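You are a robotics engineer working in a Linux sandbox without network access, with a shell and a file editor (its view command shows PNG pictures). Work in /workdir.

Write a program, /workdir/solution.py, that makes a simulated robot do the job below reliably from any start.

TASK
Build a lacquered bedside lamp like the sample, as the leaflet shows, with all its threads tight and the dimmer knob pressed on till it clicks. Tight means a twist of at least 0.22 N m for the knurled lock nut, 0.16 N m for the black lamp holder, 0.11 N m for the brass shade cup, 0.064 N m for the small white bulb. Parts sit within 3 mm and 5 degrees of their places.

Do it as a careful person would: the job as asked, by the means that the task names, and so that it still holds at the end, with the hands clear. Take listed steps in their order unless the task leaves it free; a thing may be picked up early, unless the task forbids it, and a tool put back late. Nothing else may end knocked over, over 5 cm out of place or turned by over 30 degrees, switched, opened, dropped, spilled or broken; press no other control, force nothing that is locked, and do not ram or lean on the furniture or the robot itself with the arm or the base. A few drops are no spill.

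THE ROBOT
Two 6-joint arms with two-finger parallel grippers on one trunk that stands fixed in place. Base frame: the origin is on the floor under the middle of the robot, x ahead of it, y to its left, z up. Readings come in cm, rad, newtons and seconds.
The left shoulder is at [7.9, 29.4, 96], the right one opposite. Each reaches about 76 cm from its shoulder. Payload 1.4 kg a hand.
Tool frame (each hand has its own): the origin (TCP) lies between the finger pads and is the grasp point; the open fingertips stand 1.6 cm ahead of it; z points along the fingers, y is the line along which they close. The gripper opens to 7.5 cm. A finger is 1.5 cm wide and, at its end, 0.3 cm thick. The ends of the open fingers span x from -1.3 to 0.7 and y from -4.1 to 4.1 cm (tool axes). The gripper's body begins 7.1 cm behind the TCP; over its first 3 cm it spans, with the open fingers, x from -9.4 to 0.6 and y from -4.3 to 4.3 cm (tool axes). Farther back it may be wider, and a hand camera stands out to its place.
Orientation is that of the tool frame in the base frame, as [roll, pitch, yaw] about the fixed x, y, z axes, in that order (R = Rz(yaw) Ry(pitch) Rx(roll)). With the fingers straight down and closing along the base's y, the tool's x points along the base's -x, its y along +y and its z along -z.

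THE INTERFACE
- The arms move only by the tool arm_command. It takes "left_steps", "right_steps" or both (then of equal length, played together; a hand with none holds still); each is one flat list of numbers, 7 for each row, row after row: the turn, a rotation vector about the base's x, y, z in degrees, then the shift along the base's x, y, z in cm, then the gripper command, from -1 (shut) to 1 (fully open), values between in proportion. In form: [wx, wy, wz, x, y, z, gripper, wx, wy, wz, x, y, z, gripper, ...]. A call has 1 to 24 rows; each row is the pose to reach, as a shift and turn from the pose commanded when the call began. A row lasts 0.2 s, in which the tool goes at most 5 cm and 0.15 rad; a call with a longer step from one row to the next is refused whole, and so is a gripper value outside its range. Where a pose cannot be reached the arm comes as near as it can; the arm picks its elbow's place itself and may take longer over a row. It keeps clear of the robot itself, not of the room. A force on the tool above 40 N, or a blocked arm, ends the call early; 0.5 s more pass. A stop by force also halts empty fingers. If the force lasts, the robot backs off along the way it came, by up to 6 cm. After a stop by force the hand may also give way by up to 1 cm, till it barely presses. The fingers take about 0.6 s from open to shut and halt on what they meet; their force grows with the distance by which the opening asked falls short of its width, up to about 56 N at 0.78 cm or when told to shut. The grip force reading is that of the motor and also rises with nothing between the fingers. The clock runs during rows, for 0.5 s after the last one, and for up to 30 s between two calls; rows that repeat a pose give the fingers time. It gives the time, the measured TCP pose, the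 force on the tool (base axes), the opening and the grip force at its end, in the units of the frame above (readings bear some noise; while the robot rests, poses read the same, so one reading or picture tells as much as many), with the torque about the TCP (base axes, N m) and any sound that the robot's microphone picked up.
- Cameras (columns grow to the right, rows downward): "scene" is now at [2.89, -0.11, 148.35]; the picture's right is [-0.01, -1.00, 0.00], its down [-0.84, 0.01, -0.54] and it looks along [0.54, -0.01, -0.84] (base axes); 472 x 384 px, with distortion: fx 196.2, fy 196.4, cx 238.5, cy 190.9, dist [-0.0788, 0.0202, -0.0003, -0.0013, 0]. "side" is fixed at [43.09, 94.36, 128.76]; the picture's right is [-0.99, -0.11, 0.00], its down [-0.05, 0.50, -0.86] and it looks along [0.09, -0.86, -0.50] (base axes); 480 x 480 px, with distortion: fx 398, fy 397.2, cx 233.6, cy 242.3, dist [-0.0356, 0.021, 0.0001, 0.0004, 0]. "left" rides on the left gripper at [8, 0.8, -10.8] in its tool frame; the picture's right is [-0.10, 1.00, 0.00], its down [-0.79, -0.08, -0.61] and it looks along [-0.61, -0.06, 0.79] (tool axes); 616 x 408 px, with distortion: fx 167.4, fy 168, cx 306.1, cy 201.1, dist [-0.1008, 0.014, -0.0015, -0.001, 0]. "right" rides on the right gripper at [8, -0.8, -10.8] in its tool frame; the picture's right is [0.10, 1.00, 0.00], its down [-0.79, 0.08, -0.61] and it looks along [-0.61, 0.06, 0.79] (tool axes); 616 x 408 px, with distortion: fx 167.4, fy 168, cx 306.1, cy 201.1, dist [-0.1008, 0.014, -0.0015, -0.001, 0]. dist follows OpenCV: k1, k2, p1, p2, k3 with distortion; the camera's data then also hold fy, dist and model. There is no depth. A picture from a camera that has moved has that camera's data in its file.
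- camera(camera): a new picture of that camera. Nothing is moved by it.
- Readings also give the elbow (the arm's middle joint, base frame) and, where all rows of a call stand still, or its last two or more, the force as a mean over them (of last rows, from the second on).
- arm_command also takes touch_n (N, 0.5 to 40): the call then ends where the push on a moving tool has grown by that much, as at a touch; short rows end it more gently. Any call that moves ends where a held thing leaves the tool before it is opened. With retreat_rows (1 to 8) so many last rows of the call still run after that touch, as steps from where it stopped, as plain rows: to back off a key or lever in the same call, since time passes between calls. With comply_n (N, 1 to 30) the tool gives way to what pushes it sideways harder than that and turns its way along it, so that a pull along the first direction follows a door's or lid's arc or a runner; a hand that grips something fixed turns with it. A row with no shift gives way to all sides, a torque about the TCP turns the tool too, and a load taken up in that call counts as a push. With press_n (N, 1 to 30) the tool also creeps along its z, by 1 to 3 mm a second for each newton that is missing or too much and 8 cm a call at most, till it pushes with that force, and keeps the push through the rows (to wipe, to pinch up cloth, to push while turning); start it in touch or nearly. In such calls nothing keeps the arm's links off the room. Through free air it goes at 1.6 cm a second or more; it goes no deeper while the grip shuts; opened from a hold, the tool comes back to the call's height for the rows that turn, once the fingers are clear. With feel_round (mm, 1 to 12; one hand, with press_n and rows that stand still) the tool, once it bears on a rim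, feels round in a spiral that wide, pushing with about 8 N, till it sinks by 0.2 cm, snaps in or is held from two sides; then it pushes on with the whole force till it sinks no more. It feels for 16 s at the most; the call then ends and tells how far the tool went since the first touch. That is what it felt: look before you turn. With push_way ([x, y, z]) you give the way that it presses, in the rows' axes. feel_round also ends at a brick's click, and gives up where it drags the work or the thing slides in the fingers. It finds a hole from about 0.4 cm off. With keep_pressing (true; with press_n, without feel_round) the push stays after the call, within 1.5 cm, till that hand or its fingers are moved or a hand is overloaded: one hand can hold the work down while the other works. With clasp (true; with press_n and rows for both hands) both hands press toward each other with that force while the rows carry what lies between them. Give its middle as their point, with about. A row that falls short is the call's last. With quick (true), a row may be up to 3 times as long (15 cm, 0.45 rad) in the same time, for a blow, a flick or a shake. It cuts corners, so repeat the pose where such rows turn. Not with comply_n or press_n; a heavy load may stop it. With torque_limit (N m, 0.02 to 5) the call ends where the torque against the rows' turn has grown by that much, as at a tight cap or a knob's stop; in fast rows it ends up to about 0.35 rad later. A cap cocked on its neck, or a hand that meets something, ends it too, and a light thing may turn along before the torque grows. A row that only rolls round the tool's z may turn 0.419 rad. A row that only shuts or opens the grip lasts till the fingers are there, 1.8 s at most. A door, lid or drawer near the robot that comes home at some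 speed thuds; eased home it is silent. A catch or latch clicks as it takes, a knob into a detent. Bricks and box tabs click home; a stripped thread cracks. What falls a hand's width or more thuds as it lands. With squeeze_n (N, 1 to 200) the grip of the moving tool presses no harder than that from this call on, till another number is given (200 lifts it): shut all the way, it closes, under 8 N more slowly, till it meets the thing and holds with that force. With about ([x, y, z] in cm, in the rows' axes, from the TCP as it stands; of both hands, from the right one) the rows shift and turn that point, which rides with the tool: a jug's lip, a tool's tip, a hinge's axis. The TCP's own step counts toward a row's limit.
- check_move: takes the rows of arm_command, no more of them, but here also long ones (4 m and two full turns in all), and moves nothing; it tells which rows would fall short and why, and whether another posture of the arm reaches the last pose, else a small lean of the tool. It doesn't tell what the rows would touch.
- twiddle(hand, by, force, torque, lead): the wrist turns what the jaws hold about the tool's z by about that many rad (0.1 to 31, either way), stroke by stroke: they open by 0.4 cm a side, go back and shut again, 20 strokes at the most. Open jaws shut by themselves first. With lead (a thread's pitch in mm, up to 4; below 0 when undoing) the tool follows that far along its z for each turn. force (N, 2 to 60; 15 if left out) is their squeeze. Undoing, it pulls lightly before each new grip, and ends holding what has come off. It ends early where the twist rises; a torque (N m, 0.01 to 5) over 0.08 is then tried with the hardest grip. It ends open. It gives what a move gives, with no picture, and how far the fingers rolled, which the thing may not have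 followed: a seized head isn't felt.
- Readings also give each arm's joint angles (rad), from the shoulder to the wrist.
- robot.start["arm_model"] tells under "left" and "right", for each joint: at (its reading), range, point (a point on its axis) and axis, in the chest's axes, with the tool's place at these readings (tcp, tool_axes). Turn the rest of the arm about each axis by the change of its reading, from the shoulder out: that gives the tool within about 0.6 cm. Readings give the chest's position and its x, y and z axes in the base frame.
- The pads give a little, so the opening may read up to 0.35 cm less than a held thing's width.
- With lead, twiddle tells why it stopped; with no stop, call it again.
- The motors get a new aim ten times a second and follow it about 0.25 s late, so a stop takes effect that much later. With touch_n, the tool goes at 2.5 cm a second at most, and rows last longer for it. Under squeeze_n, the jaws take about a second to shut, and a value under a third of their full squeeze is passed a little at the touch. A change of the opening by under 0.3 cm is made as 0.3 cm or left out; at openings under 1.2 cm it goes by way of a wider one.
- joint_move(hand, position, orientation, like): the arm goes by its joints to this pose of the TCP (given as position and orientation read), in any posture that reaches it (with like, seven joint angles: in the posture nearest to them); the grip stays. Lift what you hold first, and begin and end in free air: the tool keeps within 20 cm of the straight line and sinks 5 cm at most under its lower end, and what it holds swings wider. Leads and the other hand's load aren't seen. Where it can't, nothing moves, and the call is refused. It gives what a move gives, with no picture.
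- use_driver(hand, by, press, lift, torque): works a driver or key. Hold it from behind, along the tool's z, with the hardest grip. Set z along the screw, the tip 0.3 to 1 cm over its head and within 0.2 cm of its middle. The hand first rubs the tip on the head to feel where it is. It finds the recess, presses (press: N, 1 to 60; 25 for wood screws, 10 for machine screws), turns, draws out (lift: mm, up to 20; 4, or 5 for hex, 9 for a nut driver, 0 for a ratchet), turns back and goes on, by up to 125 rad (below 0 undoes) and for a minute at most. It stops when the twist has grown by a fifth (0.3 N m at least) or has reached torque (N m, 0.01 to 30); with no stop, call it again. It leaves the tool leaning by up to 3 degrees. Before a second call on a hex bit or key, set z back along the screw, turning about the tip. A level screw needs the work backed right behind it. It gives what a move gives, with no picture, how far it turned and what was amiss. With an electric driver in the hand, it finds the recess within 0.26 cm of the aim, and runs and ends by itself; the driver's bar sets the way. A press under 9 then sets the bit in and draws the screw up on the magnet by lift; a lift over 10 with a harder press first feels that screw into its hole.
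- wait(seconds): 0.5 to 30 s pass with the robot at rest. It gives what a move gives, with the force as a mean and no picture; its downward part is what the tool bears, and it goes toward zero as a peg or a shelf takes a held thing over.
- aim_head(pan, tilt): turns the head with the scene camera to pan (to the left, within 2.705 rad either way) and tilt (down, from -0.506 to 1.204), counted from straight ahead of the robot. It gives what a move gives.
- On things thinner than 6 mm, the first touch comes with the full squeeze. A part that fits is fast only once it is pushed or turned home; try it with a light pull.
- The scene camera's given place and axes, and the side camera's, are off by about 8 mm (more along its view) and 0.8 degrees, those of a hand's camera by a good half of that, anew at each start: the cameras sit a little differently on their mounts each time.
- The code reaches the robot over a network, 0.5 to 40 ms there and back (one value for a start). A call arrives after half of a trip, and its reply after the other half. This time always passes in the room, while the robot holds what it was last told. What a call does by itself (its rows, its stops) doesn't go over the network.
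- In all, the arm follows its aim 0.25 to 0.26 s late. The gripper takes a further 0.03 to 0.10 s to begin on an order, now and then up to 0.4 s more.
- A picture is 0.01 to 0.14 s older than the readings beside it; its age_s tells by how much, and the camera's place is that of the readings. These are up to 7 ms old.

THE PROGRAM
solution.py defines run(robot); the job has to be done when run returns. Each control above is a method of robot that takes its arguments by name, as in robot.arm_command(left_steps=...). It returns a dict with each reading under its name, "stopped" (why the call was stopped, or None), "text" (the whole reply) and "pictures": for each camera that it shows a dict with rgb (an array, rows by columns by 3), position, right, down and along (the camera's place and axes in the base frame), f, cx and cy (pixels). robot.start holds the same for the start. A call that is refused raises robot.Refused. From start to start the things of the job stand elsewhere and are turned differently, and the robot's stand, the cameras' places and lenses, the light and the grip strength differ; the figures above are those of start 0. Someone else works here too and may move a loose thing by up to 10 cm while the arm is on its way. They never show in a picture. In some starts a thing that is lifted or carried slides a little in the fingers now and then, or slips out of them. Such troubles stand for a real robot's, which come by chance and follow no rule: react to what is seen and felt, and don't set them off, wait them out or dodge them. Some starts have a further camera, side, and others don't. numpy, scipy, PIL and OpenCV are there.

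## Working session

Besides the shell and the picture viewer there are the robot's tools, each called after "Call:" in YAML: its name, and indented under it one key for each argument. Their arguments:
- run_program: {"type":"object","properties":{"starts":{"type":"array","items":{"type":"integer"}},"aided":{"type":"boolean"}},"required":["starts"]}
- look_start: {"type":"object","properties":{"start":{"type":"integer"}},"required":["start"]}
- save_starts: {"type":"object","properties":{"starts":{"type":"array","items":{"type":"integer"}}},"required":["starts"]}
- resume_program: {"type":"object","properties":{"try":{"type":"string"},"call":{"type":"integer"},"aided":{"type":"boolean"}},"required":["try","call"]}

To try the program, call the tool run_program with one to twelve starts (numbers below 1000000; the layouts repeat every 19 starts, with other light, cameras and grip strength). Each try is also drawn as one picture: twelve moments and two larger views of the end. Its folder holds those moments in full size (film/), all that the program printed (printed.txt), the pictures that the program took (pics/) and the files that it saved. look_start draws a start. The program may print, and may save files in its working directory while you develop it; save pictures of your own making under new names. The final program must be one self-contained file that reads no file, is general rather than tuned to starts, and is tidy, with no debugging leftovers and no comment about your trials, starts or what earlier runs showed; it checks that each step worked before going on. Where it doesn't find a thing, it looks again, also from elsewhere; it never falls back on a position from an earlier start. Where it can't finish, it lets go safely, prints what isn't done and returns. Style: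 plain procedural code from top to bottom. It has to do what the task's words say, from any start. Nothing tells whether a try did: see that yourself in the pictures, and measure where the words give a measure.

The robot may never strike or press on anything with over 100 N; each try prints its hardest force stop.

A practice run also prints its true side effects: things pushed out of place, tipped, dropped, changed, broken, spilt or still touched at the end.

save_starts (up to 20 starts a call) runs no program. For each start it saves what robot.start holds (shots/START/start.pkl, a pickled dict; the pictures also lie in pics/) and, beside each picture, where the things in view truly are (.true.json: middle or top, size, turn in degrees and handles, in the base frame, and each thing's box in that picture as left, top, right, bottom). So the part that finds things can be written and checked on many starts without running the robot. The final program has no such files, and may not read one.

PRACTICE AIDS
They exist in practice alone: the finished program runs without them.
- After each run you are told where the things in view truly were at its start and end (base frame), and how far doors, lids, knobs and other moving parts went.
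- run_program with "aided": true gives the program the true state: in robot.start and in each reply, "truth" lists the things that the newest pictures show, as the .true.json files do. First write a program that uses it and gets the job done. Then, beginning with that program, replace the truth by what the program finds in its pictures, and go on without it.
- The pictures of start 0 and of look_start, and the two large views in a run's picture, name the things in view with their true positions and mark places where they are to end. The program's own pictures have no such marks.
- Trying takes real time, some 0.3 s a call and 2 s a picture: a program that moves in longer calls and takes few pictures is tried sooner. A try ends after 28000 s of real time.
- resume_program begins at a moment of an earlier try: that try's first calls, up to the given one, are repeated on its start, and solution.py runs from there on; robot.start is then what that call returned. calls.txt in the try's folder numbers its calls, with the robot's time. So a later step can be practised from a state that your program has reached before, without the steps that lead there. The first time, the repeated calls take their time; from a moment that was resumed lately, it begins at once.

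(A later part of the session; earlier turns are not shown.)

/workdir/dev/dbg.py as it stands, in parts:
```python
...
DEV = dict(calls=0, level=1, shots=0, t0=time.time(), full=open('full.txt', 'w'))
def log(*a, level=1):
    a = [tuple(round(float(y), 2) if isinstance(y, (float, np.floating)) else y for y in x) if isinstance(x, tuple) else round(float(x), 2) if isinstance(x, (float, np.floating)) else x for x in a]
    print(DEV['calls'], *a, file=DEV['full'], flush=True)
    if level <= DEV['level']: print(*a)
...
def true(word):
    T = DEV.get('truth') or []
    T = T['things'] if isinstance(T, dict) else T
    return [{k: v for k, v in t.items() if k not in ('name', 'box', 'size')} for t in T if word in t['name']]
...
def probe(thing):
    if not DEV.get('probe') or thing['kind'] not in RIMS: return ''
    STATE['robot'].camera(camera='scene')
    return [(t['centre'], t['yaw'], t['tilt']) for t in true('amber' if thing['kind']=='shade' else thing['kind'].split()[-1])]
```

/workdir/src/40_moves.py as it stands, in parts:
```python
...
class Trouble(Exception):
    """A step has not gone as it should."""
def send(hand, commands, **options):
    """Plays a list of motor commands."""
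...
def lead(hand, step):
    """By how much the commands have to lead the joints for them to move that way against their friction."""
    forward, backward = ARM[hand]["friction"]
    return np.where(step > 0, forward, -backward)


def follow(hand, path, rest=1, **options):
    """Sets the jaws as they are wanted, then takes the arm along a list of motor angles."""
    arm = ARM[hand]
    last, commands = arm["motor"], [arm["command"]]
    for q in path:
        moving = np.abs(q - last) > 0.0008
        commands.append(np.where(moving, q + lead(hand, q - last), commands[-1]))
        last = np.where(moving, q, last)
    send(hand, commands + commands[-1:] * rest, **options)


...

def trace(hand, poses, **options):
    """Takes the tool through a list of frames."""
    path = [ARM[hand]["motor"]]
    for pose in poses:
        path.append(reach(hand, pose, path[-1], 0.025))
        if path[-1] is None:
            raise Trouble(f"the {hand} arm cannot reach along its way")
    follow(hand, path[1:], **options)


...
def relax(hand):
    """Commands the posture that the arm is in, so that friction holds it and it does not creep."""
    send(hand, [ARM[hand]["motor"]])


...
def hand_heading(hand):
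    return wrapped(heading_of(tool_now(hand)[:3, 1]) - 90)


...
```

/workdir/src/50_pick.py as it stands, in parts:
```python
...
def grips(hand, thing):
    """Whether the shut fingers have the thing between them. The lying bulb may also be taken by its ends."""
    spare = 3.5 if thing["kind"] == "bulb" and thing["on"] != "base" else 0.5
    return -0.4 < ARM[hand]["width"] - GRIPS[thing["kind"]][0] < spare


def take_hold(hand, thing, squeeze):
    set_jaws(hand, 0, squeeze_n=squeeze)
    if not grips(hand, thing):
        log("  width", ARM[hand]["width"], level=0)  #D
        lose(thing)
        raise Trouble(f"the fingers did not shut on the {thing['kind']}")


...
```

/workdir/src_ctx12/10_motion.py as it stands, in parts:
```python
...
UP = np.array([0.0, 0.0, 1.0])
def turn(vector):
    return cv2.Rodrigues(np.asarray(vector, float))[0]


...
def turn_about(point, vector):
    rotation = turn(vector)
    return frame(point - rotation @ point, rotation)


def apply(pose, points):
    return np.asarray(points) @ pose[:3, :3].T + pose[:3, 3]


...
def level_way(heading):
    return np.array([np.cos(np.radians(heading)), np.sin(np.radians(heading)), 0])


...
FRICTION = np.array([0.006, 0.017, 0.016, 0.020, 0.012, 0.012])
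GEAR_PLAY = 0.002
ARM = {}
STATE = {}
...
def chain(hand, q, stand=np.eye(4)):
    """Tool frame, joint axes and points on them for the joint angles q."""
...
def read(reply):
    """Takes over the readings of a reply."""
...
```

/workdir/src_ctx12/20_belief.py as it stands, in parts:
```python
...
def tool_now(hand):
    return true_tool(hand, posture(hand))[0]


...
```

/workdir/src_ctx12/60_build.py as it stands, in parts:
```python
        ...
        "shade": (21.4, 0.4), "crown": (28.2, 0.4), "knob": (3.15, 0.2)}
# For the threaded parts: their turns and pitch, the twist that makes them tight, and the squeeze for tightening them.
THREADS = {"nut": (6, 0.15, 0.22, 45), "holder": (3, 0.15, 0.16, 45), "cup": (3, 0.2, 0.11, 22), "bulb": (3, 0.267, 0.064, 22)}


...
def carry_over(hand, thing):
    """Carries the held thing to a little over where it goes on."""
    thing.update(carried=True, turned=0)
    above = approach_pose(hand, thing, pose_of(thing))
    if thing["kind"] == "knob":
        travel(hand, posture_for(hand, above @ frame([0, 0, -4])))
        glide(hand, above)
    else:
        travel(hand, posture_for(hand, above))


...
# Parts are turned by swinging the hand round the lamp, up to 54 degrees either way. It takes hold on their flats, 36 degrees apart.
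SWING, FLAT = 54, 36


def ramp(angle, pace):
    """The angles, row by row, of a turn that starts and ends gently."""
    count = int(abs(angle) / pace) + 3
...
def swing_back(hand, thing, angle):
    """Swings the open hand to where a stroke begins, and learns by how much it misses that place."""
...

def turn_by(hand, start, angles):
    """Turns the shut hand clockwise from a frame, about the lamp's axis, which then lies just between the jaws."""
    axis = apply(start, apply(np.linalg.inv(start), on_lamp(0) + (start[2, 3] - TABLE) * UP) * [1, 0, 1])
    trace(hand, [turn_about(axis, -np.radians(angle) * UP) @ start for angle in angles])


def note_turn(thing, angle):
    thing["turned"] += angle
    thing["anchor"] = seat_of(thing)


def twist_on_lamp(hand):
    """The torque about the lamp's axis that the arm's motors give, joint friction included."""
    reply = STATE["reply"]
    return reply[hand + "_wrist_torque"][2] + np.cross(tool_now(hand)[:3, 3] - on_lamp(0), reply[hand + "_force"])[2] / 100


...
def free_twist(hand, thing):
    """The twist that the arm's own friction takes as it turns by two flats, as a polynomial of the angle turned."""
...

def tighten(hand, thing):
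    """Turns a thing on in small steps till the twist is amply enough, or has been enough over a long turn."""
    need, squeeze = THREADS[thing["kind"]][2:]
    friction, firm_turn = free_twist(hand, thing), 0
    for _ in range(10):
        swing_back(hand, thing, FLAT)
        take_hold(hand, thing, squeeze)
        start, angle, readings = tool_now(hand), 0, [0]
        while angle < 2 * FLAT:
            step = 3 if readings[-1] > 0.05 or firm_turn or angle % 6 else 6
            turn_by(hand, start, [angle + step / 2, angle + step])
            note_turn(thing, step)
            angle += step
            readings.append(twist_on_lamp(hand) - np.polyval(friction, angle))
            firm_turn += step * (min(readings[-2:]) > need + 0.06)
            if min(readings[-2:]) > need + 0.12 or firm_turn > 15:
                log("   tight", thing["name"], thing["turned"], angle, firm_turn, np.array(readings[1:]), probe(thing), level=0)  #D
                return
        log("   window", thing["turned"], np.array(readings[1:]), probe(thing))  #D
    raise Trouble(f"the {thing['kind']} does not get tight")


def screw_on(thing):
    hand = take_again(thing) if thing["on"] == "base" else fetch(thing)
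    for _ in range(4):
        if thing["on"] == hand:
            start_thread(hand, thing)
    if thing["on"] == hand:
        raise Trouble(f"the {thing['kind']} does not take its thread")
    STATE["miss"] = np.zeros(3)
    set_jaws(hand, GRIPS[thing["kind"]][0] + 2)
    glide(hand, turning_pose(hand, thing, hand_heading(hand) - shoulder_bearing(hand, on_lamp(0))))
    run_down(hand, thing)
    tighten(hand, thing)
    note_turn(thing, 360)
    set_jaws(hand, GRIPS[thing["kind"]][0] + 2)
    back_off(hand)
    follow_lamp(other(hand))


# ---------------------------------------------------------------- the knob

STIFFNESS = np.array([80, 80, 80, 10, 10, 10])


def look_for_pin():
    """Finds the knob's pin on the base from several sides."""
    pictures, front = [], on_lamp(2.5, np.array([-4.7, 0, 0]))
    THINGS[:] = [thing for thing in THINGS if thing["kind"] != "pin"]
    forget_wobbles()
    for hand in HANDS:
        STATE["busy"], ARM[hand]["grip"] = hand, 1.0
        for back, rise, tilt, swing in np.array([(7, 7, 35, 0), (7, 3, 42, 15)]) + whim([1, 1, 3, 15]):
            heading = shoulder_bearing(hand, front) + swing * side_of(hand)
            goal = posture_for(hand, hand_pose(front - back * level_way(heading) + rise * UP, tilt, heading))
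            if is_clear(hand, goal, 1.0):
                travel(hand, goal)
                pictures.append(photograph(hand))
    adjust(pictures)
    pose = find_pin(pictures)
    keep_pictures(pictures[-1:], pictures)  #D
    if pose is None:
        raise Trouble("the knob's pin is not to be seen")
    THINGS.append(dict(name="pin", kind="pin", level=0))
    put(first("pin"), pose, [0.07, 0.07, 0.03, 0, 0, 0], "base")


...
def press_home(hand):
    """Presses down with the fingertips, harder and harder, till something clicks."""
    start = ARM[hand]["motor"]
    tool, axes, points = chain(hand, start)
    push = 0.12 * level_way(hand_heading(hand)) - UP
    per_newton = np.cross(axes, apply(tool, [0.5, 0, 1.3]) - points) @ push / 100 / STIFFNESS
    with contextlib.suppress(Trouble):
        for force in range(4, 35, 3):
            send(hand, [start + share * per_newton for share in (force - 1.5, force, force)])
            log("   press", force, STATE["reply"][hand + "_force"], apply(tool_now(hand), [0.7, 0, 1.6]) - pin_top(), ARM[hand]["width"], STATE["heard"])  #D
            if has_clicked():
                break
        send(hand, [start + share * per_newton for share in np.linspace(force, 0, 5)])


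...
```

```bash
cd /workdir; for s in 2 13 8; do echo == $s; grep -n -A14 "free \[" runs/033_start$s/full.txt | cut -c1-330 | head -24; done
```

```text
== 2
385:498    free [0.09 0.09 0.08 0.06 0.09 0.1  0.12 0.14 0.09]
386-500     follow base 17 0.63 0.63 [-0. -0.  1.  0. -0. -0.]
387-500     lamp (0.94, 30) [50.05 -0.2 ] [ 0.06  0.08 -0.08]
388-526    window 2196 [0.07 0.05 0.09 0.1  0.06 0.1  0.07 0.07 0.11 0.09 0.11 0.11 0.17 0.09 0.15 0.17 0.13 0.17 0.18 0.14 0.14 0.19 0.12] [([50.0, 0.0, 92.1], -144.0, 0)]
389-528     follow base 17 0.62 0.62 [ 0. -0.  1. -0. -0. -0.]
390-528     lamp (0.93, 30) [50.04 -0.25] [ 0.02  0.04 -0.11]
391-549    tight nut 10 2253 57 18 [0.23 0.21 0.24 0.25 0.27 0.28 0.26 0.24 0.27 0.32 0.32 0.27 0.31 0.36 0.34 0.3  0.35 0.33] [([49.9, -0.1, 92.1], 161.0, 0)]
392-553     follow base 17 0.63 0.64 [-0.    0.    1.   -0.   -0.01 -0.  ]
393-553 == checkpoint nut 10 call 553 t 923.7 real 2510
394-554 CLASS long 2253 {'nut': [(92.1, 160.0)], 'neck': [(90.9, -147.0)], 'cone': [(77.4, 94.0)], 'heard': ''}
395-564   HOLD left 75 [-2.2, 3.4, 14.1] [-2.27  6.81 -1.55]
396-565     lamp (0.8, 30) [50.01 -0.27] [ 0.03  0.05 -0.09]
397-586   SLOW 36 72 [0.39 0.3  0.17 0.04 0.3  0.48 0.52 0.51 0.52 0.57 0.53 0.55 0.54 0.59 0.58 0.63 0.64 0.64] {'nut': [(92.1, 110.0)], 'neck': [(90.9, 180.0)], 'cone': [(77.4, 84.0)], 'heard': ''}
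398-587     lamp (0.8, 30) [50.01 -0.27] [ 0.04  0.09 -0.11]
399-608   SLOW 36 72 [0.53 0.69 0.85 0.82 0.86 0.77 0.62 0.49 0.44 0.3  0.17 0.17 0.7  0.84 0.88 0.79 0.13 0.19] {'nut': [(92.1, 88.0)], 'neck': [(90.9, 157.0)], 'cone': [(77.4, 65.0)], 'heard': ''}
== 13
421:549    free [0.11 0.1  0.08 0.1  0.05 0.15 0.1  0.15 0.14]
422-551     follow base 17 0.61 0.61 [-0.    0.    1.   -0.    0.03  0.  ]
423-551     lamp (0.9, 30) [54.97  0.79] [0.   0.11 0.1 ]
424-577    window 2196 [0.06 0.07 0.08 0.04 0.11 0.06 0.1  0.09 0.1  0.12 0.14 0.14 0.1  0.09 0.13 0.08 0.18 0.15 0.12 0.17 0.15 0.16 0.16] [([55.0, -0.2, 92.1], -4.0, 0)]
425-579     follow base 17 0.6 0.6 [ 0.    0.    1.   -0.    0.01  0.  ]
426-579     lamp (0.9, 30) [55.01  0.64] [-0.01  0.1   0.15]
427-588    tight nut 10 2217 21 3 [0.24 0.21 0.23 0.24 0.37 0.37] [([55.0, -0.2, 92.1], -24.0, 0)]
428-592     follow base 17 0.61 0.61 [ 0.    0.    1.   -0.    0.02  0.  ]
429-592 == checkpoint nut 10 call 592 t 980.3 real 2398
430-593 CLASS long 2217 {'nut': [(92.1, -24.0)], 'neck': [(90.9, -35.0)], 'cone': [(77.4, 20.0)], 'heard': ''}
431-596     follow base 17 0.61 0.62 [-0.   -0.    1.   -0.    0.02  0.  ]
432-596     lamp (0.91, 30) [55.01  0.64] [0.   0.03 0.1 ]
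433-611   SLOW -36 -72 [-0.29 -0.31 -0.27 -0.28 -0.3  -0.23 -0.21 -0.26 -0.27 -0.25 -0.22 -0.24] {'nut': [(92.1, 45.0)], 'neck': [(91.0, -16.0)], 'cone': [(77.4, 20.0)], 'heard': ''}
434-613     follow base 17 0.62 0.62 [ 0.    0.    1.   -0.01  0.02  0.  ]
435-613     lamp (0.93, 30) [55.01  0.64] [0.02 0.03 0.01]
--
439:639    free [0.08 0.12 0.07 0.1  0.1  0.12 0.14 0.13 0.14]
440-641     follow base 17 0.62 0.62 [ 0.    0.    1.   -0.    0.02  0.  ]
441-641     lamp (0.93, 30) [55.    0.64] [-0.04  0.17  0.08]
442-660    window 2145 [0.06 0.07 0.05 0.04 0.03 0.02 0.04 0.04 0.05 0.05 0.06 0.07 0.02 0.06 0.07 0.07] [([55.0, -0.2, 92.1], 44.0, 0)]
443-662     follow base 17 0.62 0.62 [ 0.    0.    1.   -0.    0.02  0.  ]
444-662     lamp (0.92, 30) [55.    0.63] [-0.06  0.14  0.09]
445-688    window 2217 [0.11 0.13 0.11 0.16 0.15 0.12 0.13 0.19 0.11 0.17 0.19 0.18 0.23 0.17 0.2  0.17 0.21 0.28 0.24 0.2  0.27 0.19 0.19] [([55.0, -0.2, 92.1], -23.0, 0)]
446-690     follow base 17 0.62 0.62 [-0.    0.    1.   -0.01  0.02  0.  ]
== 8
419:536    free [0.11 0.1  0.09 0.05 0.12 0.1  0.11 0.14 0.13]
420-538     follow base 17 0.62 0.61 [-0.    0.    1.   -0.   -0.01 -0.  ]
421-538     lamp (0.92, 31) [43.92  5.29] [-0.07  0.07 -0.24]
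422-563    window 2196 [0.06 0.09 0.04 0.1  0.11 0.11 0.14 0.07 0.13 0.15 0.15 0.14 0.17 0.15 0.18 0.18 0.2  0.17 0.21 0.21 0.21 0.14] [([45.0, 4.9, 92.1], -27.0, 0)]
423-565     follow base 17 0.63 0.63 [ 0.   -0.    1.    0.   -0.02 -0.  ]
424-565     lamp (0.93, 31) [43.92  5.23] [ 0.04  0.04 -0.17]
425-577    tight nut 10 2226 30 6 [0.24 0.2  0.24 0.21 0.22 0.26 0.34 0.38 0.39] [([45.0, 4.9, 92.1], -56.0, 0)]
426-581     follow base 17 0.63 0.63 [ 0.   -0.    1.    0.01 -0.01  0.  ]
427-581 == checkpoint nut 10 call 581 t 975.8 real 2558
428-582 CLASS long 2226 {'nut': [(92.1, -56.0)], 'neck': [(90.9, -23.0)], 'cone': [(77.4, 114.0)], 'heard': ''}
429-593   HOLD left 75 [-0.7, 1.7, 11.0] [-3.5   7.34 -2.69]
430-594     lamp (0.87, 30) [43.94  5.27] [ 0.06  0.   -0.11]
431-615   SLOW 36 72 [0.4  0.37 0.46 0.43 0.44 0.49 0.58 0.5  0.37 0.51 0.49 0.46 0.48 0.37 0.29 0.14 0.36 0.48] {'nut': [(92.1, -99.0)], 'neck': [(90.9, -60.0)], 'cone': [(77.4, 104.0)], 'heard': ''}
432-616     lamp (0.87, 30) [43.94  5.27] [ 0.04 -0.02 -0.19]
433-631   SLOW 36 48 [0.45 0.46 0.45 0.5  0.48 0.42 0.61 0.6  0.72 0.73 0.86 0.9 ] {'nut': [(92.1, -136.0)], 'neck': [(90.9, -95.0)], 'cone': [(77.4, 90.0)], 'heard': ''}
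```

```bash
cd /workdir; cp -r src src_ctx13; python3 - <<'EOF'
import re
p='src/40_moves.py'; s=open(p).read()
s=s.replace('''def follow(hand, path, rest=1, **options):
    """Sets the jaws as they are wanted, then takes the arm along a list of motor angles."""
    arm = ARM[hand]
    last, commands = arm["motor"], [arm["command"]]
    for q in path:
        moving = np.abs(q - last) > 0.0008
        commands.append(np.where(moving, q + lead(hand, q - last), commands[-1]))
        last = np.where(moving, q, last)
    send(hand, commands + commands[-1:] * rest, **options)
''','''def pushing(hand, force, point=(0, 0, 0)):
    """By how much the commands have to lead the joints for a point of the tool to push with that force."""
    tool, axes, points = chain(hand, ARM[hand]["motor"])
    return np.cross(axes, apply(tool, point) - points) @ force / 100 / STIFFNESS


def follow(hand, path, weight=0):
    """Sets the jaws as they are wanted, then takes the arm along a list of motor angles, bearing down with a weight."""
    arm, push = ARM[hand], pushing(hand, -weight * UP)
    last, commands = arm["motor"], [arm["command"]]
    for q in path:
        moving = np.abs(q - last) > 0.0008
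        commands.append(np.where(moving, q + lead(hand, q - last) + push, commands[-1]))
        last = np.where(moving, q, last)
    send(hand, commands + commands[-1:])
''')
s=s.replace('''def trace(hand, poses, **options):''','''def trace(hand, poses, weight=0):''')
s=s.replace('''    follow(hand, path[1:], **options)''','''    follow(hand, path[1:], weight)''')
open(p,'w').write(s)
p='src/10_motion.py'; s=open(p).read()
s=s.replace('''GEAR_PLAY = 0.002
''','''STIFFNESS = np.array([80, 80, 80, 10, 10, 10])
GEAR_PLAY = 0.002
''')
open(p,'w').write(s)
p='src/60_build.py'; s=open(p).read()
s=s.replace('''# For the threaded parts: their turns and pitch, the twist that makes them tight, and the squeeze for tightening them.
THREADS = {"nut": (6, 0.15, 0.22, 45), "holder": (3, 0.15, 0.16, 45), "cup": (3, 0.2, 0.11, 22), "bulb": (3, 0.267, 0.064, 22)}
''','''# For the threaded parts: their turns and pitch, and the twist that makes them tight.
THREADS = {"nut": (6, 0.15, 0.22), "holder": (3, 0.15, 0.16), "cup": (3, 0.2, 0.11), "bulb": (3, 0.267, 0.064)}
''')
s=s.replace('''SWING, FLAT = 54, 36
''','''SWING, FLAT = 54, 36
# For tightening: the squeeze, the weight that keeps the whole lamp from turning along, the twist to spare, and the longest firm turn.
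# The nut gets most to spare, as part of its twist goes into rubbing on the stack under it.
TIGHTENING = {"nut": (60, 10, 0.25, 66), "holder": (45, 0, 0.12, 15), "cup": (22, 0, 0.12, 15), "bulb": (22, 0, 0.12, 15)}
''')
s=s.replace('''def turn_by(hand, start, angles):''','''def turn_by(hand, start, angles, weight=0):''')
s=s.replace('''    trace(hand, [turn_about(axis, -np.radians(angle) * UP) @ start for angle in angles])''','''    trace(hand, [turn_about(axis, -np.radians(angle) * UP) @ start for angle in angles], weight)''')
a=s.index('def tighten('); b=s.index('def screw_on(')
s=s[:a]+'''def bear_down(hand, weight):
    """Presses down on what the hand grips."""
    if weight:
        send(hand, ARM[hand]["motor"] + np.outer([0.25, 0.5, 0.75, 1, 1], pushing(hand, -weight * UP)))


def tighten(hand, thing):
    """Turns a thing on in small steps till the twist is amply enough, or has been enough over a long turn."""
    need, (squeeze, weight, spare, longest) = THREADS[thing["kind"]][2], TIGHTENING[thing["kind"]]
    friction = free_twist(hand, thing)
    for _ in range(10):
        swing_back(hand, thing, FLAT)
        take_hold(hand, thing, squeeze)
        before = tool_now(hand)  #D
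        bear_down(hand, weight)
        start, angle, readings, tight = tool_now(hand), 0, [0], False
        log("   bears", (start - before)[:3, 3], STATE["reply"][hand + "_force"], ARM[hand]["width"], STATE["reply"][hand + "_gripper_force"])  #D
        forces = []  #D
        while angle < 2 * FLAT and not tight:
            step = 3 if readings[-1] > 0.05 or thing["firm turn"] or angle % 6 else 6
            turn_by(hand, start, [angle + step / 2, angle + step], weight)
            note_turn(thing, step)
            angle += step
            readings.append(twist_on_lamp(hand) - np.polyval(friction, angle))
            forces.append(STATE["reply"][hand + "_force"])  #D
            thing["firm turn"] += step * (min(readings[-2:]) > need + 0.06)
            tight = min(readings[-2:]) > need + spare or thing["firm turn"] > longest
        log("   forces", np.mean(forces, 0), np.std(forces, 0), (tool_now(hand) - before)[:3, 3], ARM[hand]["width"])  #D
        relax(hand)
        log("   tight" if tight else "   window", thing["name"], thing["turned"], angle, thing["firm turn"], np.array(readings[1:]), probe(thing), base_turn(), level=1 - tight)  #D
        if tight:
            return
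    raise Trouble(f"the {thing['kind']} does not get tight")


'''+s[b:]
s=s.replace('''    thing.update(carried=True, turned=0)''','''    thing.update({"carried": True, "turned": 0, "firm turn": 0})''')
s=s.replace('''STIFFNESS = np.array([80, 80, 80, 10, 10, 10])


def look_for_pin''','''def look_for_pin''')
s=s.replace('''# ---------------------------------------------------------------- the knob

def look''','''# ---------------------------------------------------------------- the knob

def look''')
s=s.replace('''    start = ARM[hand]["motor"]
    tool, axes, points = chain(hand, start)
    push = 0.12 * level_way(hand_heading(hand)) - UP
    per_newton = np.cross(axes, apply(tool, [0.5, 0, 1.3]) - points) @ push / 100 / STIFFNESS
''','''    start, per_newton = ARM[hand]["motor"], pushing(hand, 0.12 * level_way(hand_heading(hand)) - UP, [0.5, 0, 1.3])
''')
open(p,'w').write(s)
EOF
grep -n "turned\|carried\|rest=\|follow(\|trace(" src/*.py | grep -v "#D"; sed -n '/^# -* the knob/,+4p' src/60_build.py
cat >> dev/dbg.py <<'EOF'
def base_turn():
    return [t['yaw'] for t in true('cone')] if DEV.get('probe') else ''
EOF
```

```text
src/20_belief.py:43:    """The pose, shifted and turned about its own origin by the unknown of that name."""
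src/40_moves.py:58:def follow(hand, path, weight=0):
src/40_moves.py:84:def trace(hand, poses, weight=0):
src/40_moves.py:91:    follow(hand, path[1:], weight)
src/40_moves.py:98:    trace(hand, [frame(start[:3, 3] + share * shift, turn(share * twist) @ start[:3, :3])
src/40_moves.py:266:    follow(hand, [q for a, b in zip(way, way[1:]) for q in sweep(hand, a, b)])
src/50_pick.py:221:            turned = turn_about(on_lamp(0), -np.radians(FLAT) * UP) @ tool if thing["kind"] in THREADS else tool
src/50_pick.py:222:            cost += max(strain(posture_for(hand, tool)), strain(posture_for(hand, turned)))
src/50_pick.py:359:    turned, shifted = np.linalg.norm(change[:2, 2]), np.linalg.norm(waist_of(thing) - thing["tried"][-1][0])
src/50_pick.py:364:    if (turned > 0.1 or shifted > 0.5) and grip_cost(thing, obstacles([thing["name"]]), hand, tilt, heading, opening) == np.inf:
src/60_build.py:22:    """The frame on the lamp's base in which a thing rests; a threaded one as far down as it has been turned."""
src/60_build.py:25:    return frame([*place, thing["level"] + pitch * max(0, turns - thing.get("turned", 0) / 360)])
src/60_build.py:42:    thing.update({"carried": True, "turned": 0, "firm turn": 0})
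src/60_build.py:156:# Parts are turned by swinging the hand round the lamp, up to 54 degrees either way. It takes hold on their flats, 36 degrees apart.
src/60_build.py:196:    trace(hand, [frame(STATE["miss"]) @ turning_pose(hand, thing, angle) for angle in angles])
src/60_build.py:211:    trace(hand, [turn_about(axis, -np.radians(angle) * UP) @ start for angle in angles], weight)
src/60_build.py:215:    thing["turned"] += angle
src/60_build.py:263:    while (left := 360 * THREADS[thing["kind"]][0] - FLAT - thing["turned"]) > 10:
src/60_build.py:264:        begin = SWING - (SWING + thing["turned"]) % FLAT
src/60_build.py:277:    """The twist that the arm's own friction takes as it turns by two flats, as a polynomial of the angle turned."""
src/60_build.py:431:    if thing.get("carried") and thing["on"] == "table" and (thing["anchor"] is None or off_axis(pose_of(thing)) < 1):
# ---------------------------------------------------------------- the knob

def look_for_pin():
    """Finds the knob's pin on the base from several sides."""
    pictures, front = [], on_lamp(2.5, np.array([-4.7, 0, 0]))
```

```bash
cd /workdir; cat src/20_belief.py
```

```text
# ---------------------------------------------------------------- what is known of the robot and the things

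def value(name):
    return BELIEF["mean"][BELIEF["names"] == name]


def drop_unknown(name):
    keep = BELIEF["names"] != name
    BELIEF.update(names=BELIEF["names"][keep], mean=BELIEF["mean"][keep], cov=BELIEF["cov"][np.ix_(keep, keep)])


def add_unknown(name, sigma, mean=0.0):
    """Adds six numbers that the pictures are to tell, or starts them afresh."""
    drop_unknown(name)
    cov = np.pad(BELIEF["cov"], (0, 6))
    cov[-6:, -6:] = np.diag((np.asarray(sigma, float) + 1e-4) ** 2)
    BELIEF.update(names=np.r_[BELIEF["names"], [name] * 6], mean=np.r_[BELIEF["mean"], np.zeros(6) + mean], cov=cov)


def loosen(name, sigma):
    """Allows for a change of about sigma in an unknown since it was last seen."""
    chosen = BELIEF["names"] == name
    BELIEF["cov"][chosen, chosen] += np.square(sigma)


def reset_belief():
    STATE.update(postures=0, calibrated=False, clutter=[])
    THINGS.clear()
    BELIEF.update(names=np.array([], str), mean=np.zeros(0), cov=np.zeros((0, 0)))
    add_unknown("scene mount", [0.8, 0.8, 1.2, 0.015, 0.015, 0.015])
    for hand in HANDS:
        ARM[hand]["wobble"] = None
        add_unknown(hand + " offset", [0.02, 0.02, 0.02, 0.04, 0.04, 0.04])
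        add_unknown(hand + " play", [0.001] * 6, [-0.002, -0.0005, 0, -0.001, -0.0015, -0.001])
        add_unknown(hand + " sag", [0, 0.001, 0.001, 0.004, 0.004, 0.004], [0, 0.001, 0.001, 0.004, 0.005, 0.005])
        add_unknown(hand + " stand", [0.8, 0.8, 1.0, 0.012, 0.012, 0.005])
        add_unknown(hand + " mount", [0.5, 0.5, 0.5, 0.01, 0.01, 0.01])


def nudged(pose, name):
    """The pose, shifted and turned about its own origin by the unknown of that name."""
    six = value(name)
    return frame(pose[:3, 3] + six[:3], turn(six[3:]) @ pose[:3, :3])


def twists(name, point, axes=np.eye(3)):
    """How space moves for a small change of each unknown, if the named one shifts and turns it at the point."""
    result = np.zeros((6, len(BELIEF["mean"])))
    result[:, BELIEF["names"] == name] = np.block([[axes, np.cross(point, axes.T).T], [0 * axes, axes]])
    return result


def stand_of(hand):
    shoulder = frame(apply(ARM[hand]["chest"], ARM[hand]["point"][0]))
    return nudged(shoulder, hand + " stand") @ np.linalg.inv(shoulder)


def error_terms(hand, q, way):
    """The weights with which the unknowns of an arm add to its joint readings."""
    tool, axes, points = chain(hand, q)
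    load = np.zeros(6)
    for mass, place, joints in ((1.4, points[1:3].mean(0), 2), (1.0, points[2:4].mean(0), 3),
                                (0.9, points[4], 4), (0.8, apply(tool, [0, 0, -9]), 6)):
        load[:joints] -= 0.098 * mass * (np.cross(place - points, UP) * axes).sum(1)[:joints]
    return {hand + " offset": np.ones(6), hand + " play": way, hand + " sag": load}


def joint_error(terms):
    return sum(value(name) * weight for name, weight in terms.items())


def posture(hand):
    """All that tells where an arm is now. Each new posture has a small error of its own, its wobble."""
    arm = ARM[hand]
    if arm["wobble"] is None or np.abs(arm["motor"] - arm["wobble at"]).max() > 0.1:
        STATE["postures"] += 1
        arm["wobble"], arm["wobble at"] = f"wobble {STATE['postures']}", arm["motor"]
        add_unknown(arm["wobble"], [0.001, 0.0007, 0.0007, 0.0012, 0.0015, 0.0012])
    terms = {**error_terms(hand, arm["motor"], arm["way"]), arm["wobble"]: np.ones(6)}
    return dict(motor=arm["motor"], width=arm["width"], terms=terms)


def forget_wobbles():
    for name in set(BELIEF["names"]) - {arm["wobble"] for arm in ARM.values()}:
        if name.startswith("wobble"):
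            drop_unknown(name)


def true_tool(hand, state):
    """The true tool frame in that posture, and how the unknowns move it."""
    tool, axes, points = chain(hand, state["motor"] + joint_error(state["terms"]), stand_of(hand))
    motion = twists(hand + " stand", points[0])
    for name, weight in state["terms"].items():
        motion[:, BELIEF["names"] == name] = np.c_[np.cross(points, axes), axes].T * weight
    return tool, motion


def tool_now(hand):
    return true_tool(hand, posture(hand))[0]


def reach(hand, goal, seed, margin=0.04):
    """The motor angles near the seed that truly put the tool at the goal frame, or None."""
    for _ in range(2):
        if seed is not None:
            seed = solve(hand, goal, seed, stand_of(hand), joint_error(error_terms(hand, seed, 0)), margin)
    return seed


# ---------------------------------------------------------------- the parts

TABLE = 74.0
# Colour and outline of each kind of thing: convex pieces, each as (radius, height) pairs about the thing's axis.
KINDS = {
    "cone": ("red", [[(2.93, 0), (2.88, 0.7), (2.33, 1.24), (1.39, 1.79)]]),
    "disc": ("yellow", [[(2.39, 0), (2.41, 0.8)]]),
    "spacer": ("yellow", [[(1.29, 0), (1.28, 0.72)]]),
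    "vase": ("black", [[(1.64, 0), (2.76, 0.67), (2.76, 1.77), (1.36, 3.16)]]),
    "neck": ("green", [[(1.85, 0), (1.86, 0.72), (1.57, 1.07), (0.99, 1.37)]]),
    "nut": ("yellow", [[(1.5, 0), (1.5, 0.8)]]),
    "holder": ("black", [[(1.55, 0), (1.6, 1.15)], [(1.2, 1.15), (1.16, 3.3)]]),
    "cup": ("yellow", [[(2.84, 0), (2.82, 1.32)]]),
    "bulb": ("white", [[(0.7, 1.5), (1.2, 2.5), (1.33, 3.4), (1.3, 4.4), (1.0, 5.2), (0.5, 5.6)], [(0.58, 0), (0.58, 1.5)]]),
    "shade": ("yellow", [[(2.51, 0), (2.56, 7.7)]]),
    "knob": ("yellow", [[(1.03, 0), (0.98, 1.1)]]),
    "pin": ("grey", [[(0.3, 0), (0.3, 0.65)]]),
    "crown": ("black", [[(2.82, 0.7), (2.89, 1.38), (2.37, 1.73), (1.42, 2.08)], [(2.2, 0), (2.2, 0.7)]]),
    "base": ("red", [[(6.68, 0), (6.76, 1.67), (6.09, 2.28), (4.5, 2.51)], [(0.5, 2.6), (0.5, 19.5)]]),
    "sample": ("red", [[(6.68, 0), (6.76, 1.67), (6.09, 2.28), (4.5, 2.51)], [(2.9, 2.6), (2.9, 31.0)]]),
}
KINDS.update({colour + " bead": (colour, [[(1.29, 0), (1.82, 0.21), (2.06, 0.82), (2.04, 1.17), (1.81, 1.45), (1.01, 1.77)]])
              for colour in ("red", "green", "blue")})
EITHER_WAY_UP = ("disc", "spacer", "red bead", "green bead", "blue bead", "nut", "cup", "shade", "knob")
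# The parts in the order of building. Their levels, like all heights on the lamp, are counted from the foot of its base.
PARTS = [("cone", 2.5), ("disc", 4.3), ("green bead", 5.2), ("spacer", 7.0), ("vase", 7.8), ("spacer", 11.0), ("red bead", 11.8),
         ("disc", 13.6), ("blue bead", 14.5), ("neck", 16.3), ("nut", 17.7), ("holder", 18.75), ("cup", 20.0), ("bulb", 20.8),
         ("shade", 20.4), ("crown", 27.5), ("knob", 2.6)]
ROD_TOP, HOLDER_TOP = 19.5, 22.2
THINGS = []
CIRCLE = np.array([[np.cos(a), np.sin(a), 0] for a in np.linspace(0, 2 * np.pi, 48, endpoint=False)])
# One finger with the jaws shut, and the gripper's body, wrist and camera, as corners in the tool frame.
FINGER = np.array([[0.7, 0, 1.6], [0.7, 0.3, 1.6], [-0.5, 0, 1.6], [-0.5, 0.3, 1.6],
                   [0.7, 0, -5], [0.7, 2.4, -5], [-5.5, 0, -4], [-5.5, 2.4, -4]])
BODY = [np.array([[x, y, z] for x, z in profile for y in (-half_width, half_width)]) for half_width, profile in (
    (4.6, [(0.8, -5), (-7, -5), (-9.4, -6.8), (-9.4, -10.1), (0.8, -10.1)]),
    (3.2, [(-1.2, -10), (-7.6, -10), (-7.6, -19), (-1.2, -19)]),
    (2.3, [(8.8, -10.4), (10.0, -12.1), (8.2, -13.5), (7.0, -11.6)]))]


def clouds(kind):
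    return [np.vstack([CIRCLE * radius + UP * height for radius, height in piece]) for piece in KINDS[kind][1]]


def fingers(width):
    return [(FINGER + [0, width / 2, 0]) * [1, side, 1] for side in (1, -1)]


def lying_bulb(middle, heading):
    """The frame of the bulb as it lies on the table with the middle of its glass there and its cap toward the heading."""
    return frame([*middle[:2], TABLE + 1.3], turn(heading * UP) @ turn([0, -np.pi / 2, 0])) @ frame([0, 0, -3.6])


def upside_down(kind, pose):
    return pose @ frame(height_of(kind) * UP, turn([0, np.pi, 0]))


def put(thing, pose, sigma, on="table"):
    """Starts the estimate of a thing's pose afresh: on the table, on the lamp's base or in a hand, in the frame of that."""
    thing.update(anchor=pose, on=on)
    add_unknown(thing["name"], sigma)


def lose(thing):
    thing.update(anchor=None, on="table")
    drop_unknown(thing["name"])


def pose_of(thing):
    return nudged(thing["anchor"], thing["name"])


def first(kind):
    return next((thing for thing in THINGS if thing["kind"] == kind), None)


def placed_things():
    return [thing for thing in THINGS if (first("base") if thing["on"] == "base" else thing)["anchor"] is not None]


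def held_thing(hand):
    return next((thing for thing in THINGS if thing["on"] == hand), None)


def radius_of(kind):
    return max(radius for piece in KINDS[kind][1] for radius, _ in piece)


def height_of(kind):
    return max(height for piece in KINDS[kind][1] for _, height in piece)


def points_of(thing, pose):
    return apply(pose, np.vstack(clouds(thing["kind"])))


def carrier_of(thing, tools=None):
    """The frame of what a thing is on, now or with the tools as given, and how the unknowns move it."""
    if thing["on"] in HANDS:
        return tools[thing["on"]] if tools else true_tool(thing["on"], posture(thing["on"]))
    return room_pose(first("base")) if thing["on"] == "base" else (np.eye(4), 0)


def room_pose(thing, tools=None):
    """A thing's frame in the room, and how the unknowns move it."""
    carrier, motion = carrier_of(thing, tools)
    pose = carrier @ pose_of(thing)
    return pose, motion + twists(thing["name"], pose[:3, 3], carrier[:3, :3])


def on_lamp(height, offset=0):
    """A point at a height over the foot of the lamp's base, on its axis or offset from that."""
    return apply(room_pose(first("base"))[0], height * UP + offset)


def off_axis(pose):
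    return np.linalg.norm((pose[:3, 3] - on_lamp(0))[:2])


def obstacles(leave_out=()):
    """Everything that stands on the table, as upright cylinders: x, y, radius, and the heights of top and bottom."""
    result = list(STATE["clutter"])
    for thing in placed_things():
        if thing["on"] not in HANDS and thing["name"] not in leave_out:
            for cloud in clouds(thing["kind"]):
                points = apply(room_pose(thing)[0], cloud)
                middle = points[:, :2].mean(0)
                result.append([*middle, np.linalg.norm(points[:, :2] - middle, axis=1).max(), points[:, 2].max(), TABLE])
    return np.array(result).reshape(-1, 5)


def room_around(point, cylinders):
    return (np.linalg.norm(point[:2] - cylinders[:, :2], axis=1) - cylinders[:, 2]).min(initial=99)
```

```bash
cd /workdir; cat src/30_vision.py | head -330
```

```text
# ---------------------------------------------------------------- pictures

GRID = np.stack(np.meshgrid(np.arange(15, 85, 0.25), np.arange(-65, 70, 0.25), [TABLE], indexing="ij"), -1)[:, :, 0]
HUES = {"red": (335, 378), "yellow": (18, 70), "green": (95, 185), "blue": (195, 270)}


def camera_frame(data):
    return frame(data["position"], Rotation.from_matrix(np.array([data["right"], data["down"], data["along"]]).T).as_matrix())


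def place_camera(picture):
    """Sets the picture's camera frame and tool frames from the present belief."""
    name = picture["camera"]
    picture["tools"] = {hand: true_tool(hand, picture[hand]) for hand in HANDS}
    carrier, motion = picture["tools"].get(name, (np.eye(4), 0))
    picture["pose"] = carrier @ nudged(picture["mount"], name + " mount")
    picture["motion"] = motion + twists(name + " mount", picture["pose"][:3, 3], carrier[:3, :3])


def project(picture, points):
    """Pixel places of points; far outside the picture for those beside or behind the camera."""
    local = (points - picture["pose"][:3, 3]) @ picture["pose"][:3, :3]
    ahead = local[..., 2] > 0.25 * np.linalg.norm(local, axis=-1)
    x, y = (np.where(ahead, local[..., k] / np.maximum(local[..., 2], 1e-6), 4.0) for k in (0, 1))
    k1, k2, p1, p2, k3 = picture["dist"]
    r2 = x * x + y * y
    gain = 1 + r2 * (k1 + r2 * (k2 + r2 * k3))
    return np.stack([picture["f"] * (x * gain + 2 * p1 * x * y + p2 * (r2 + 2 * x * x)) + picture["cx"],
                     picture["fy"] * (y * gain + 2 * p2 * x * y + p1 * (r2 + 2 * y * y)) + picture["cy"]], -1)


def sample(image, pixels):
    pixels = np.atleast_3d(pixels.T).T.astype(np.float32) if pixels.ndim == 2 else pixels.astype(np.float32)
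    return cv2.remap(image, pixels[..., 0], pixels[..., 1], cv2.INTER_LINEAR)


def free_view(picture):
    """Mask of the pixels that the robot itself does not cover."""
    mask = np.zeros(picture["rgb"].shape[:2], np.uint8)
    mask[3:-3, 3:-3] = 1
    for hand in HANDS:
        state, own = picture[hand], hand == picture["camera"]
        tool = picture["tools"][hand][0]
        pieces = [apply(tool, piece) for piece in fingers(state["width"]) + ([BODY[0] - 1.5 * UP, BODY[1]] if own else BODY)]
        if not own:
            pieces += links(chain(hand, state["motor"])[2])
        for k, piece in enumerate(pieces):
            pixels = project(picture, piece)
            pixels = pixels[np.abs(pixels).max(1) < 1500]
            if len(pixels):
                hull = cv2.convexHull(pixels.round().astype(np.int32))
                cv2.fillConvexPoly(mask, hull, 0)
                cv2.polylines(mask, [hull], True, 0, 2 + own if k < 4 and STATE["calibrated"] else 17)
    return mask


def links(points):
    """The upper arm, the forearm and the wrist as convex pieces."""
    joint = 3.6 * np.array([[x, y, z] for x in (-1, 1) for y in (-1, 1) for z in (-1, 1)])
    return [np.vstack([points[k] + joint, points[k + 1] + joint]) for k in range(1, 5)]


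def develop(data, camera):
    """Makes a picture ready for use, with its colours as shares of the table's colour."""
    picture = dict(data, camera=camera, mount=camera_frame(data), **{hand: posture(hand) for hand in HANDS})
    if camera in HANDS:
        picture["mount"] = np.linalg.inv(chain(camera, ARM[camera]["motor"])[0]) @ picture["mount"]
    place_camera(picture)
    picture["free"] = free_view(picture)
    colours = picture["rgb"].astype(np.float32)
    pixels = project(picture, GRID[70:200:4, 90:450:4].reshape(-1, 3))
    bare = (sample(picture["free"], pixels)[0] > 0) & ~covered(pixels, [line for _, line in known_outlines(picture)], 3.0)
    seen = sample(colours, pixels)[0][bare]
    if len(seen) > 100:
        ARM.get(camera, STATE)["white"] = np.median(seen[seen.min(1) >= np.percentile(seen.min(1), 30)], axis=0) + 1
    picture["colours"] = colours / ARM.get(camera, STATE)["white"]
    return picture


def colour_masks(colours):
    """Which of the colours, given as shares of the table's, are those of the parts and of the bare table."""
    hue, strength, light = cv2.split(cv2.cvtColor(colours, cv2.COLOR_RGB2HSV))
    coloured = (strength > 0.3) & (strength * light > 0.07)
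    masks = {name: coloured & ((hue - low) % 360 < high - low) for name, (low, high) in HUES.items()}
    masks["black"] = (light < 0.45) & (strength * light < 0.12)
    masks["table"] = (light > 0.6) & (strength < 0.16)
    return masks


def seen_from_above(picture, points, lines):
    """The pixel places of points, and which of them the picture shows steeply enough, past the robot and those outlines."""
    free = picture["free"].copy()
    for _, pixels, _ in lines:
        cv2.fillConvexPoly(free, pixels.round().astype(np.int32), 0)
    pixels, sight = project(picture, points), picture["pose"][:3, 3] - points
    return pixels, (sample(free, pixels) > 0) & (sight[..., 2] > 0.42 * np.linalg.norm(sight, axis=-1))


def top_view(pictures, height):
    """The table as seen from above at that height over it: the pictures' median, past the robot and the known things."""
    grid, layers = GRID + height * UP, []
    for picture in pictures:
        pixels, valid = seen_from_above(picture, grid, [line for _, line in known_outlines(picture)])
        colours = sample(picture["colours"], pixels)
        bare = cv2.erode((colour_masks(colours)["table"] & valid).astype(np.float32), np.ones((5, 5)))[..., None]
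        colours *= (cv2.blur(bare, (41, 41))[..., None] + 0.001) / (cv2.blur(colours * bare, (41, 41)) + 0.001)
        layers.append(np.where(valid[..., None], colours, np.inf))
    layers = np.sort(layers, axis=0)
    count = np.isfinite(layers).sum(0, keepdims=True)
    median = sum(np.take_along_axis(layers, np.maximum(count - k, 0) // 2, 0)[0] for k in (0, 1)) / 2
    return np.where(count[0] > 0, median, 1).astype(np.float32), count[0, ..., 0] > 0


def find_spots(pictures, height=0.9):
    """Patches of one colour that stand free on the table: their colour, middle and radius."""
    colours, valid = top_view(pictures, height)
    masks = colour_masks(colours)
    masks["white"] = masks["table"] & (cv2.GaussianBlur(colours.min(2), (0, 0), 1.0) > 1.06)
    masks["any"] = ~masks["table"]
    spots = []
    for colour in ("red", "yellow", "green", "blue", "black", "white", "any"):
        mask = cv2.morphologyEx(masks[colour].astype(np.uint8), cv2.MORPH_CLOSE, np.ones((3, 3)))
        for contour in cv2.findContours(mask, cv2.RETR_LIST, cv2.CHAIN_APPROX_SIMPLE)[0]:
            hull = cv2.convexHull(contour)
            moments = cv2.moments(hull)
            radius = 0.25 * np.sqrt(moments["m00"] / np.pi)
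            if not 0.6 < radius < 9 or cv2.arcLength(hull, True) * 0.25 > 9.5 * radius or cv2.contourArea(contour, True) > 0:
                continue
            middle = np.array([moments["m10"], moments["m01"]]) / moments["m00"]
            rays = hull[:, 0] - middle
            ring = middle + rays * (1 + 4 / np.linalg.norm(rays, axis=1, keepdims=True))
            if sample(masks["table"].astype(np.uint8), ring).mean() > 0.5:
                spots.append(dict(colour=colour, radius=radius, whole=sample(valid.astype(np.uint8), ring).mean() > 0.85,
                                  point=GRID[0, 0] + [0.25 * middle[1], 0.25 * middle[0], height]))
    return spots


# ---------------------------------------------------------------- fitting the belief to the pictures

def improve(prior, jacobian, residual):
    """One Gauss-Newton step of the belief, from a prior given as mean and inverse covariance."""
    mean, information = prior
    BELIEF["cov"] = np.linalg.inv(information + jacobian.T @ jacobian)
    BELIEF["mean"] = BELIEF["mean"] + BELIEF["cov"] @ (information @ (mean - BELIEF["mean"]) - jacobian.T @ residual)


def align(pictures):
    """Brings the hand cameras' pictures into rough agreement with the first picture by their patches of colour."""
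    prior = BELIEF["mean"].copy(), np.linalg.inv(BELIEF["cov"])
    spots = [[spot for spot in find_spots([picture]) if spot["whole"] and spot["colour"] not in ("white", "any")]
             for picture in pictures]
    sights = [np.array([np.linalg.solve(picture["pose"], np.r_[spot["point"], 1])[:3] for spot in found]).reshape(-1, 3)
              for picture, found in zip(pictures, spots)]
    for scale in (4, 3, 2, 1.5, 1, 0.7, 0.5, 0.5):
        seen = []
        for picture, sight in zip(pictures, sights):
            place_camera(picture)
            rays = sight @ picture["pose"][:3, :3].T
            rays /= rays[:, 2:]
            points = picture["pose"][:3, 3] + rays * (TABLE + 0.9 - picture["pose"][2, 3])
            shifts = picture["motion"][:3] - np.cross(points[:, None], picture["motion"][3:].T).transpose(0, 2, 1)
            seen.append((points[:, :2], (shifts - rays[..., None] * shifts[:, 2:])[:, :2]))
        rows, residuals = [], []
        for found, (points, shifts) in zip(spots[1:], seen[1:]):
            for spot, point, shift in zip(found, points, shifts):
                alike = np.array([each["colour"] == spot["colour"] and 0.6 < spot["radius"] / each["radius"] < 1.7
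                                  for each in spots[0]])
                gaps = np.linalg.norm(point - seen[0][0], axis=1) + 100 * ~alike
                k = gaps.argmin()
                weight = 2 / (1 + (gaps[k] / scale) ** 2)
                rows.append(weight * (shift - seen[0][1][k]))
                residuals.append(weight * (point - seen[0][0][k]))
        improve(prior, np.vstack(rows), np.concatenate(residuals))
    for picture in pictures:
        place_camera(picture)


def outline(picture, cloud):
    """Points along the outline of a convex piece, with their pixel places and outward normals; None if out of view."""
    pixels = project(picture, cloud)
    if np.abs(pixels).max() > 1500:
        return None
    corners = cv2.convexHull(pixels.astype(np.float32), returnPoints=False)[:, 0]
    corners = np.r_[corners, corners[0]]
    sides = np.diff(pixels[corners], axis=0)
    along = np.r_[0, np.cumsum(np.linalg.norm(sides, axis=1))]
    stops = (np.arange(36) + 0.5) / 36 * along[-1]
    side = np.searchsorted(along, stops) - 1
    share = ((stops - along[side]) / np.diff(along)[side])[:, None]
    points = cloud[corners[side]] * (1 - share) + cloud[corners[side + 1]] * share
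    normals = sides[side][:, ::-1] * [1, -1] / np.diff(along)[side, None]
    return points, project(picture, points), normals


def find_edges(picture, pixels, normals, span):
    """How far along each normal the nearest strong edge lies, and its contrast."""
    steps = np.arange(-span - 1.5, span + 1.51, 0.25)
    places = (pixels[:, None] + normals[:, None] * steps[:, None]).astype(np.float32)
    colours = cv2.remap(picture["colours"], places[..., 0], places[..., 1], cv2.INTER_CUBIC)
    contrast, outside, steps = np.linalg.norm(colours[:, 6:] - colours[:, :-6], axis=2), colours[:, 6:], steps[3:-3]
    greyness = np.clip(1.6 - 2.5 * np.ptp(outside, axis=2) / (outside.max(2) + 0.05), 0.15, 1)
    best = (contrast * greyness * np.exp(-0.5 * (steps / span) ** 2))[:, 3:-3].argmax(1) + 3
    row = np.arange(len(pixels))
    for _ in range(3):
        best = np.clip(best - 1 + contrast[row[:, None], best[:, None] + [-1, 0, 1]].argmax(1), 2, len(steps) - 3)
    before, peak, after = (contrast[row, best + k] for k in (-2, 0, 2))
    return steps[best] + np.clip(0.25 * (before - after) / np.minimum(before - 2 * peak + after, -1e-6), -0.5, 0.5), peak


def covered(pixels, lines, margin):
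    """Which pixel places lie inside any of the outlines, or within the margin of one."""
    inside = np.zeros(len(pixels), bool)
    for _, places, normals in lines:
        inside |= (pixels @ normals.T - (places * normals).sum(1)).max(1) < margin
    return inside


def measure(picture, line, usable, span):
    """Compares an outline with the picture: the gaps in pixels, their contrast, and how a twist of the thing moves them."""
    points, pixels, normals = (part[usable] for part in line)
    gaps, contrast = find_edges(picture, pixels, normals, span)
    slopes = ((project(picture, points[:, None] + 0.01 * np.eye(3)) - pixels[:, None]) * normals[:, None]).sum(2) / 0.01
    return -gaps, contrast, np.c_[slopes, np.cross(points, slopes)]


def outlines(picture, kind, pose):
    return [outline(picture, apply(pose, cloud)) for cloud in clouds(kind)]


def compare(picture, kind, lines, others, span):
    """Measures what can be seen of a thing's outline past the robot and the other things."""
    results = []
    for line in lines if kind in ("holder", "bulb") else lines[:1]:
        if line is not None:
            usable = sample(picture["free"], line[1])[0] > 0
            usable &= ~covered(line[1], others, 2.0) & ~covered(line[1], [o for o in lines if o and o is not line], 1.0)
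            if usable.sum() > 5:
                results.append(measure(picture, line, usable, span))
    return [np.concatenate(part) for part in zip(*results)]


def trust(gaps, contrast, span):
    return np.clip(contrast / 0.2 - 0.2, 0, 1) / (1 + (gaps / (0.3 * span)) ** 2)


def adjust(pictures, spans=(3, 2, 1.5), prior=None):
    """Fits the belief to the outlines of the things in the pictures."""
    prior = prior or (BELIEF["mean"].copy(), np.linalg.inv(BELIEF["cov"]))
    things = placed_things()
    for span in spans:
        rows, residuals = [np.zeros((0, len(prior[0])))], [np.zeros(0)]
        for picture in pictures:
            place_camera(picture)
            poses = [room_pose(thing, picture["tools"]) for thing in things]
            lines = [outlines(picture, thing["kind"], pose) for thing, (pose, _) in zip(things, poses)]
            picture["match"] = {}
            for thing, (_, motion), own in zip(things, poses, lines):
                others = [line for group in lines if group is not own for line in group if line]
                result = compare(picture, thing["kind"], own, others, span)
                if not result or (thing["kind"], thing["on"]) == ("bulb", "table"):
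                    continue
                gaps, contrast, slopes = result
                weights = trust(gaps, contrast, span)
                picture["match"][thing["name"]] = weights.mean(), len(gaps)
                picture.setdefault("gaps", {})[thing["name"]] = gaps, contrast  #D
                if weights.mean() > 0.3 * (span < 2.5):
                    block = np.c_[slopes @ (motion - picture["motion"]), gaps]
                    block -= 0.6 * weights @ block / (weights.sum() + 1)
                    block *= np.sqrt(weights)[:, None] / (0.3 if thing["kind"] == "base" else 0.7)
                    rows.append(block[:, :-1])
                    residuals.append(block[:, -1])
        improve(prior, np.vstack(rows), np.concatenate(residuals))
    for picture in pictures:
        place_camera(picture)


def colour_share(pictures, colour, points):
    """The share of these points that show the colour, wherever the pictures show them. Glare counts half."""
    shares = []
    for picture in pictures:
        pixels = project(picture, points)
        colours = sample(picture["colours"], pixels)
        masks = colour_masks(colours)
        share = np.maximum(masks.get(colour, masks["table"]), 0.5 * (colours.min(2) > 1))
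        shares += list(share[sample(picture["free"], pixels) > 0])
    return np.mean(shares) if shares else 0.0


def shows_colour(pictures, kind, pose):
    cloud = clouds(kind)[0]
    return colour_share(pictures, KINDS[kind][0], apply(pose, cloud.mean(0) + 0.75 * (cloud - cloud.mean(0))[::5]))


def known_outlines(picture, leave_out=None):
    """The colour and outline of each piece of the known things."""
    return [(KINDS[thing["kind"]][0], line) for thing in placed_things() if thing is not leave_out
            for line in outlines(picture, thing["kind"], room_pose(thing, picture["tools"])[0]) if line]


def hiding(picture, kind, pose):
    """The known outlines within which that of a thing in this frame cannot be made out."""
    cloud, eye = apply(pose, clouds(kind)[0]), picture["pose"][:3, 3]
    distance, lowest = np.linalg.norm(cloud.mean(0) - eye), cloud[:, 2].min()
    return [line for colour, line in picture["known"] if colour == KINDS[kind][0]
            or line[0][:, 2].max() > lowest + 0.5 and np.linalg.norm(line[0] - eye, axis=1).min() < distance]


def fit_outline(pictures, kind, pose, freedom, spans=(5, 3, 2, 1.5)):
    """Shifts and turns a frame, as the columns of freedom allow, till a thing of that kind fits the pictures.

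    Gives how well it fits then, and the frame."""
    others = [hiding(picture, kind, pose) for picture in pictures]
    for span in spans:
        results = [compare(picture, kind, outlines(picture, kind, pose), lines, span) for picture, lines in zip(pictures, others)]
        if not any(results):
            return 0.0, pose
        gaps, contrast, slopes = (np.concatenate(part) for part in zip(*filter(None, results)))
        weights = trust(gaps, contrast, span)
        if weights.mean() < 0.12:
            return 0.0, pose
        slopes = np.c_[slopes[:, :3], slopes[:, 3:] - np.cross(pose[:3, 3], slopes[:, :3])] @ freedom
        step = -freedom @ np.linalg.solve(slopes.T @ (slopes * weights[:, None]) + np.eye(6), slopes.T @ (weights * gaps))
        pose = frame(pose[:3, 3] + step[:3], turn(step[3:]) @ pose[:3, :3])
    return weights.sum() / (len(weights) + 15) * min(1, 0.2 + 1.5 * shows_colour(pictures, kind, pose)), pose


def best_of(fits):
    return max(fits, key=lambda fit: fit[0], default=(0.0, None))
```

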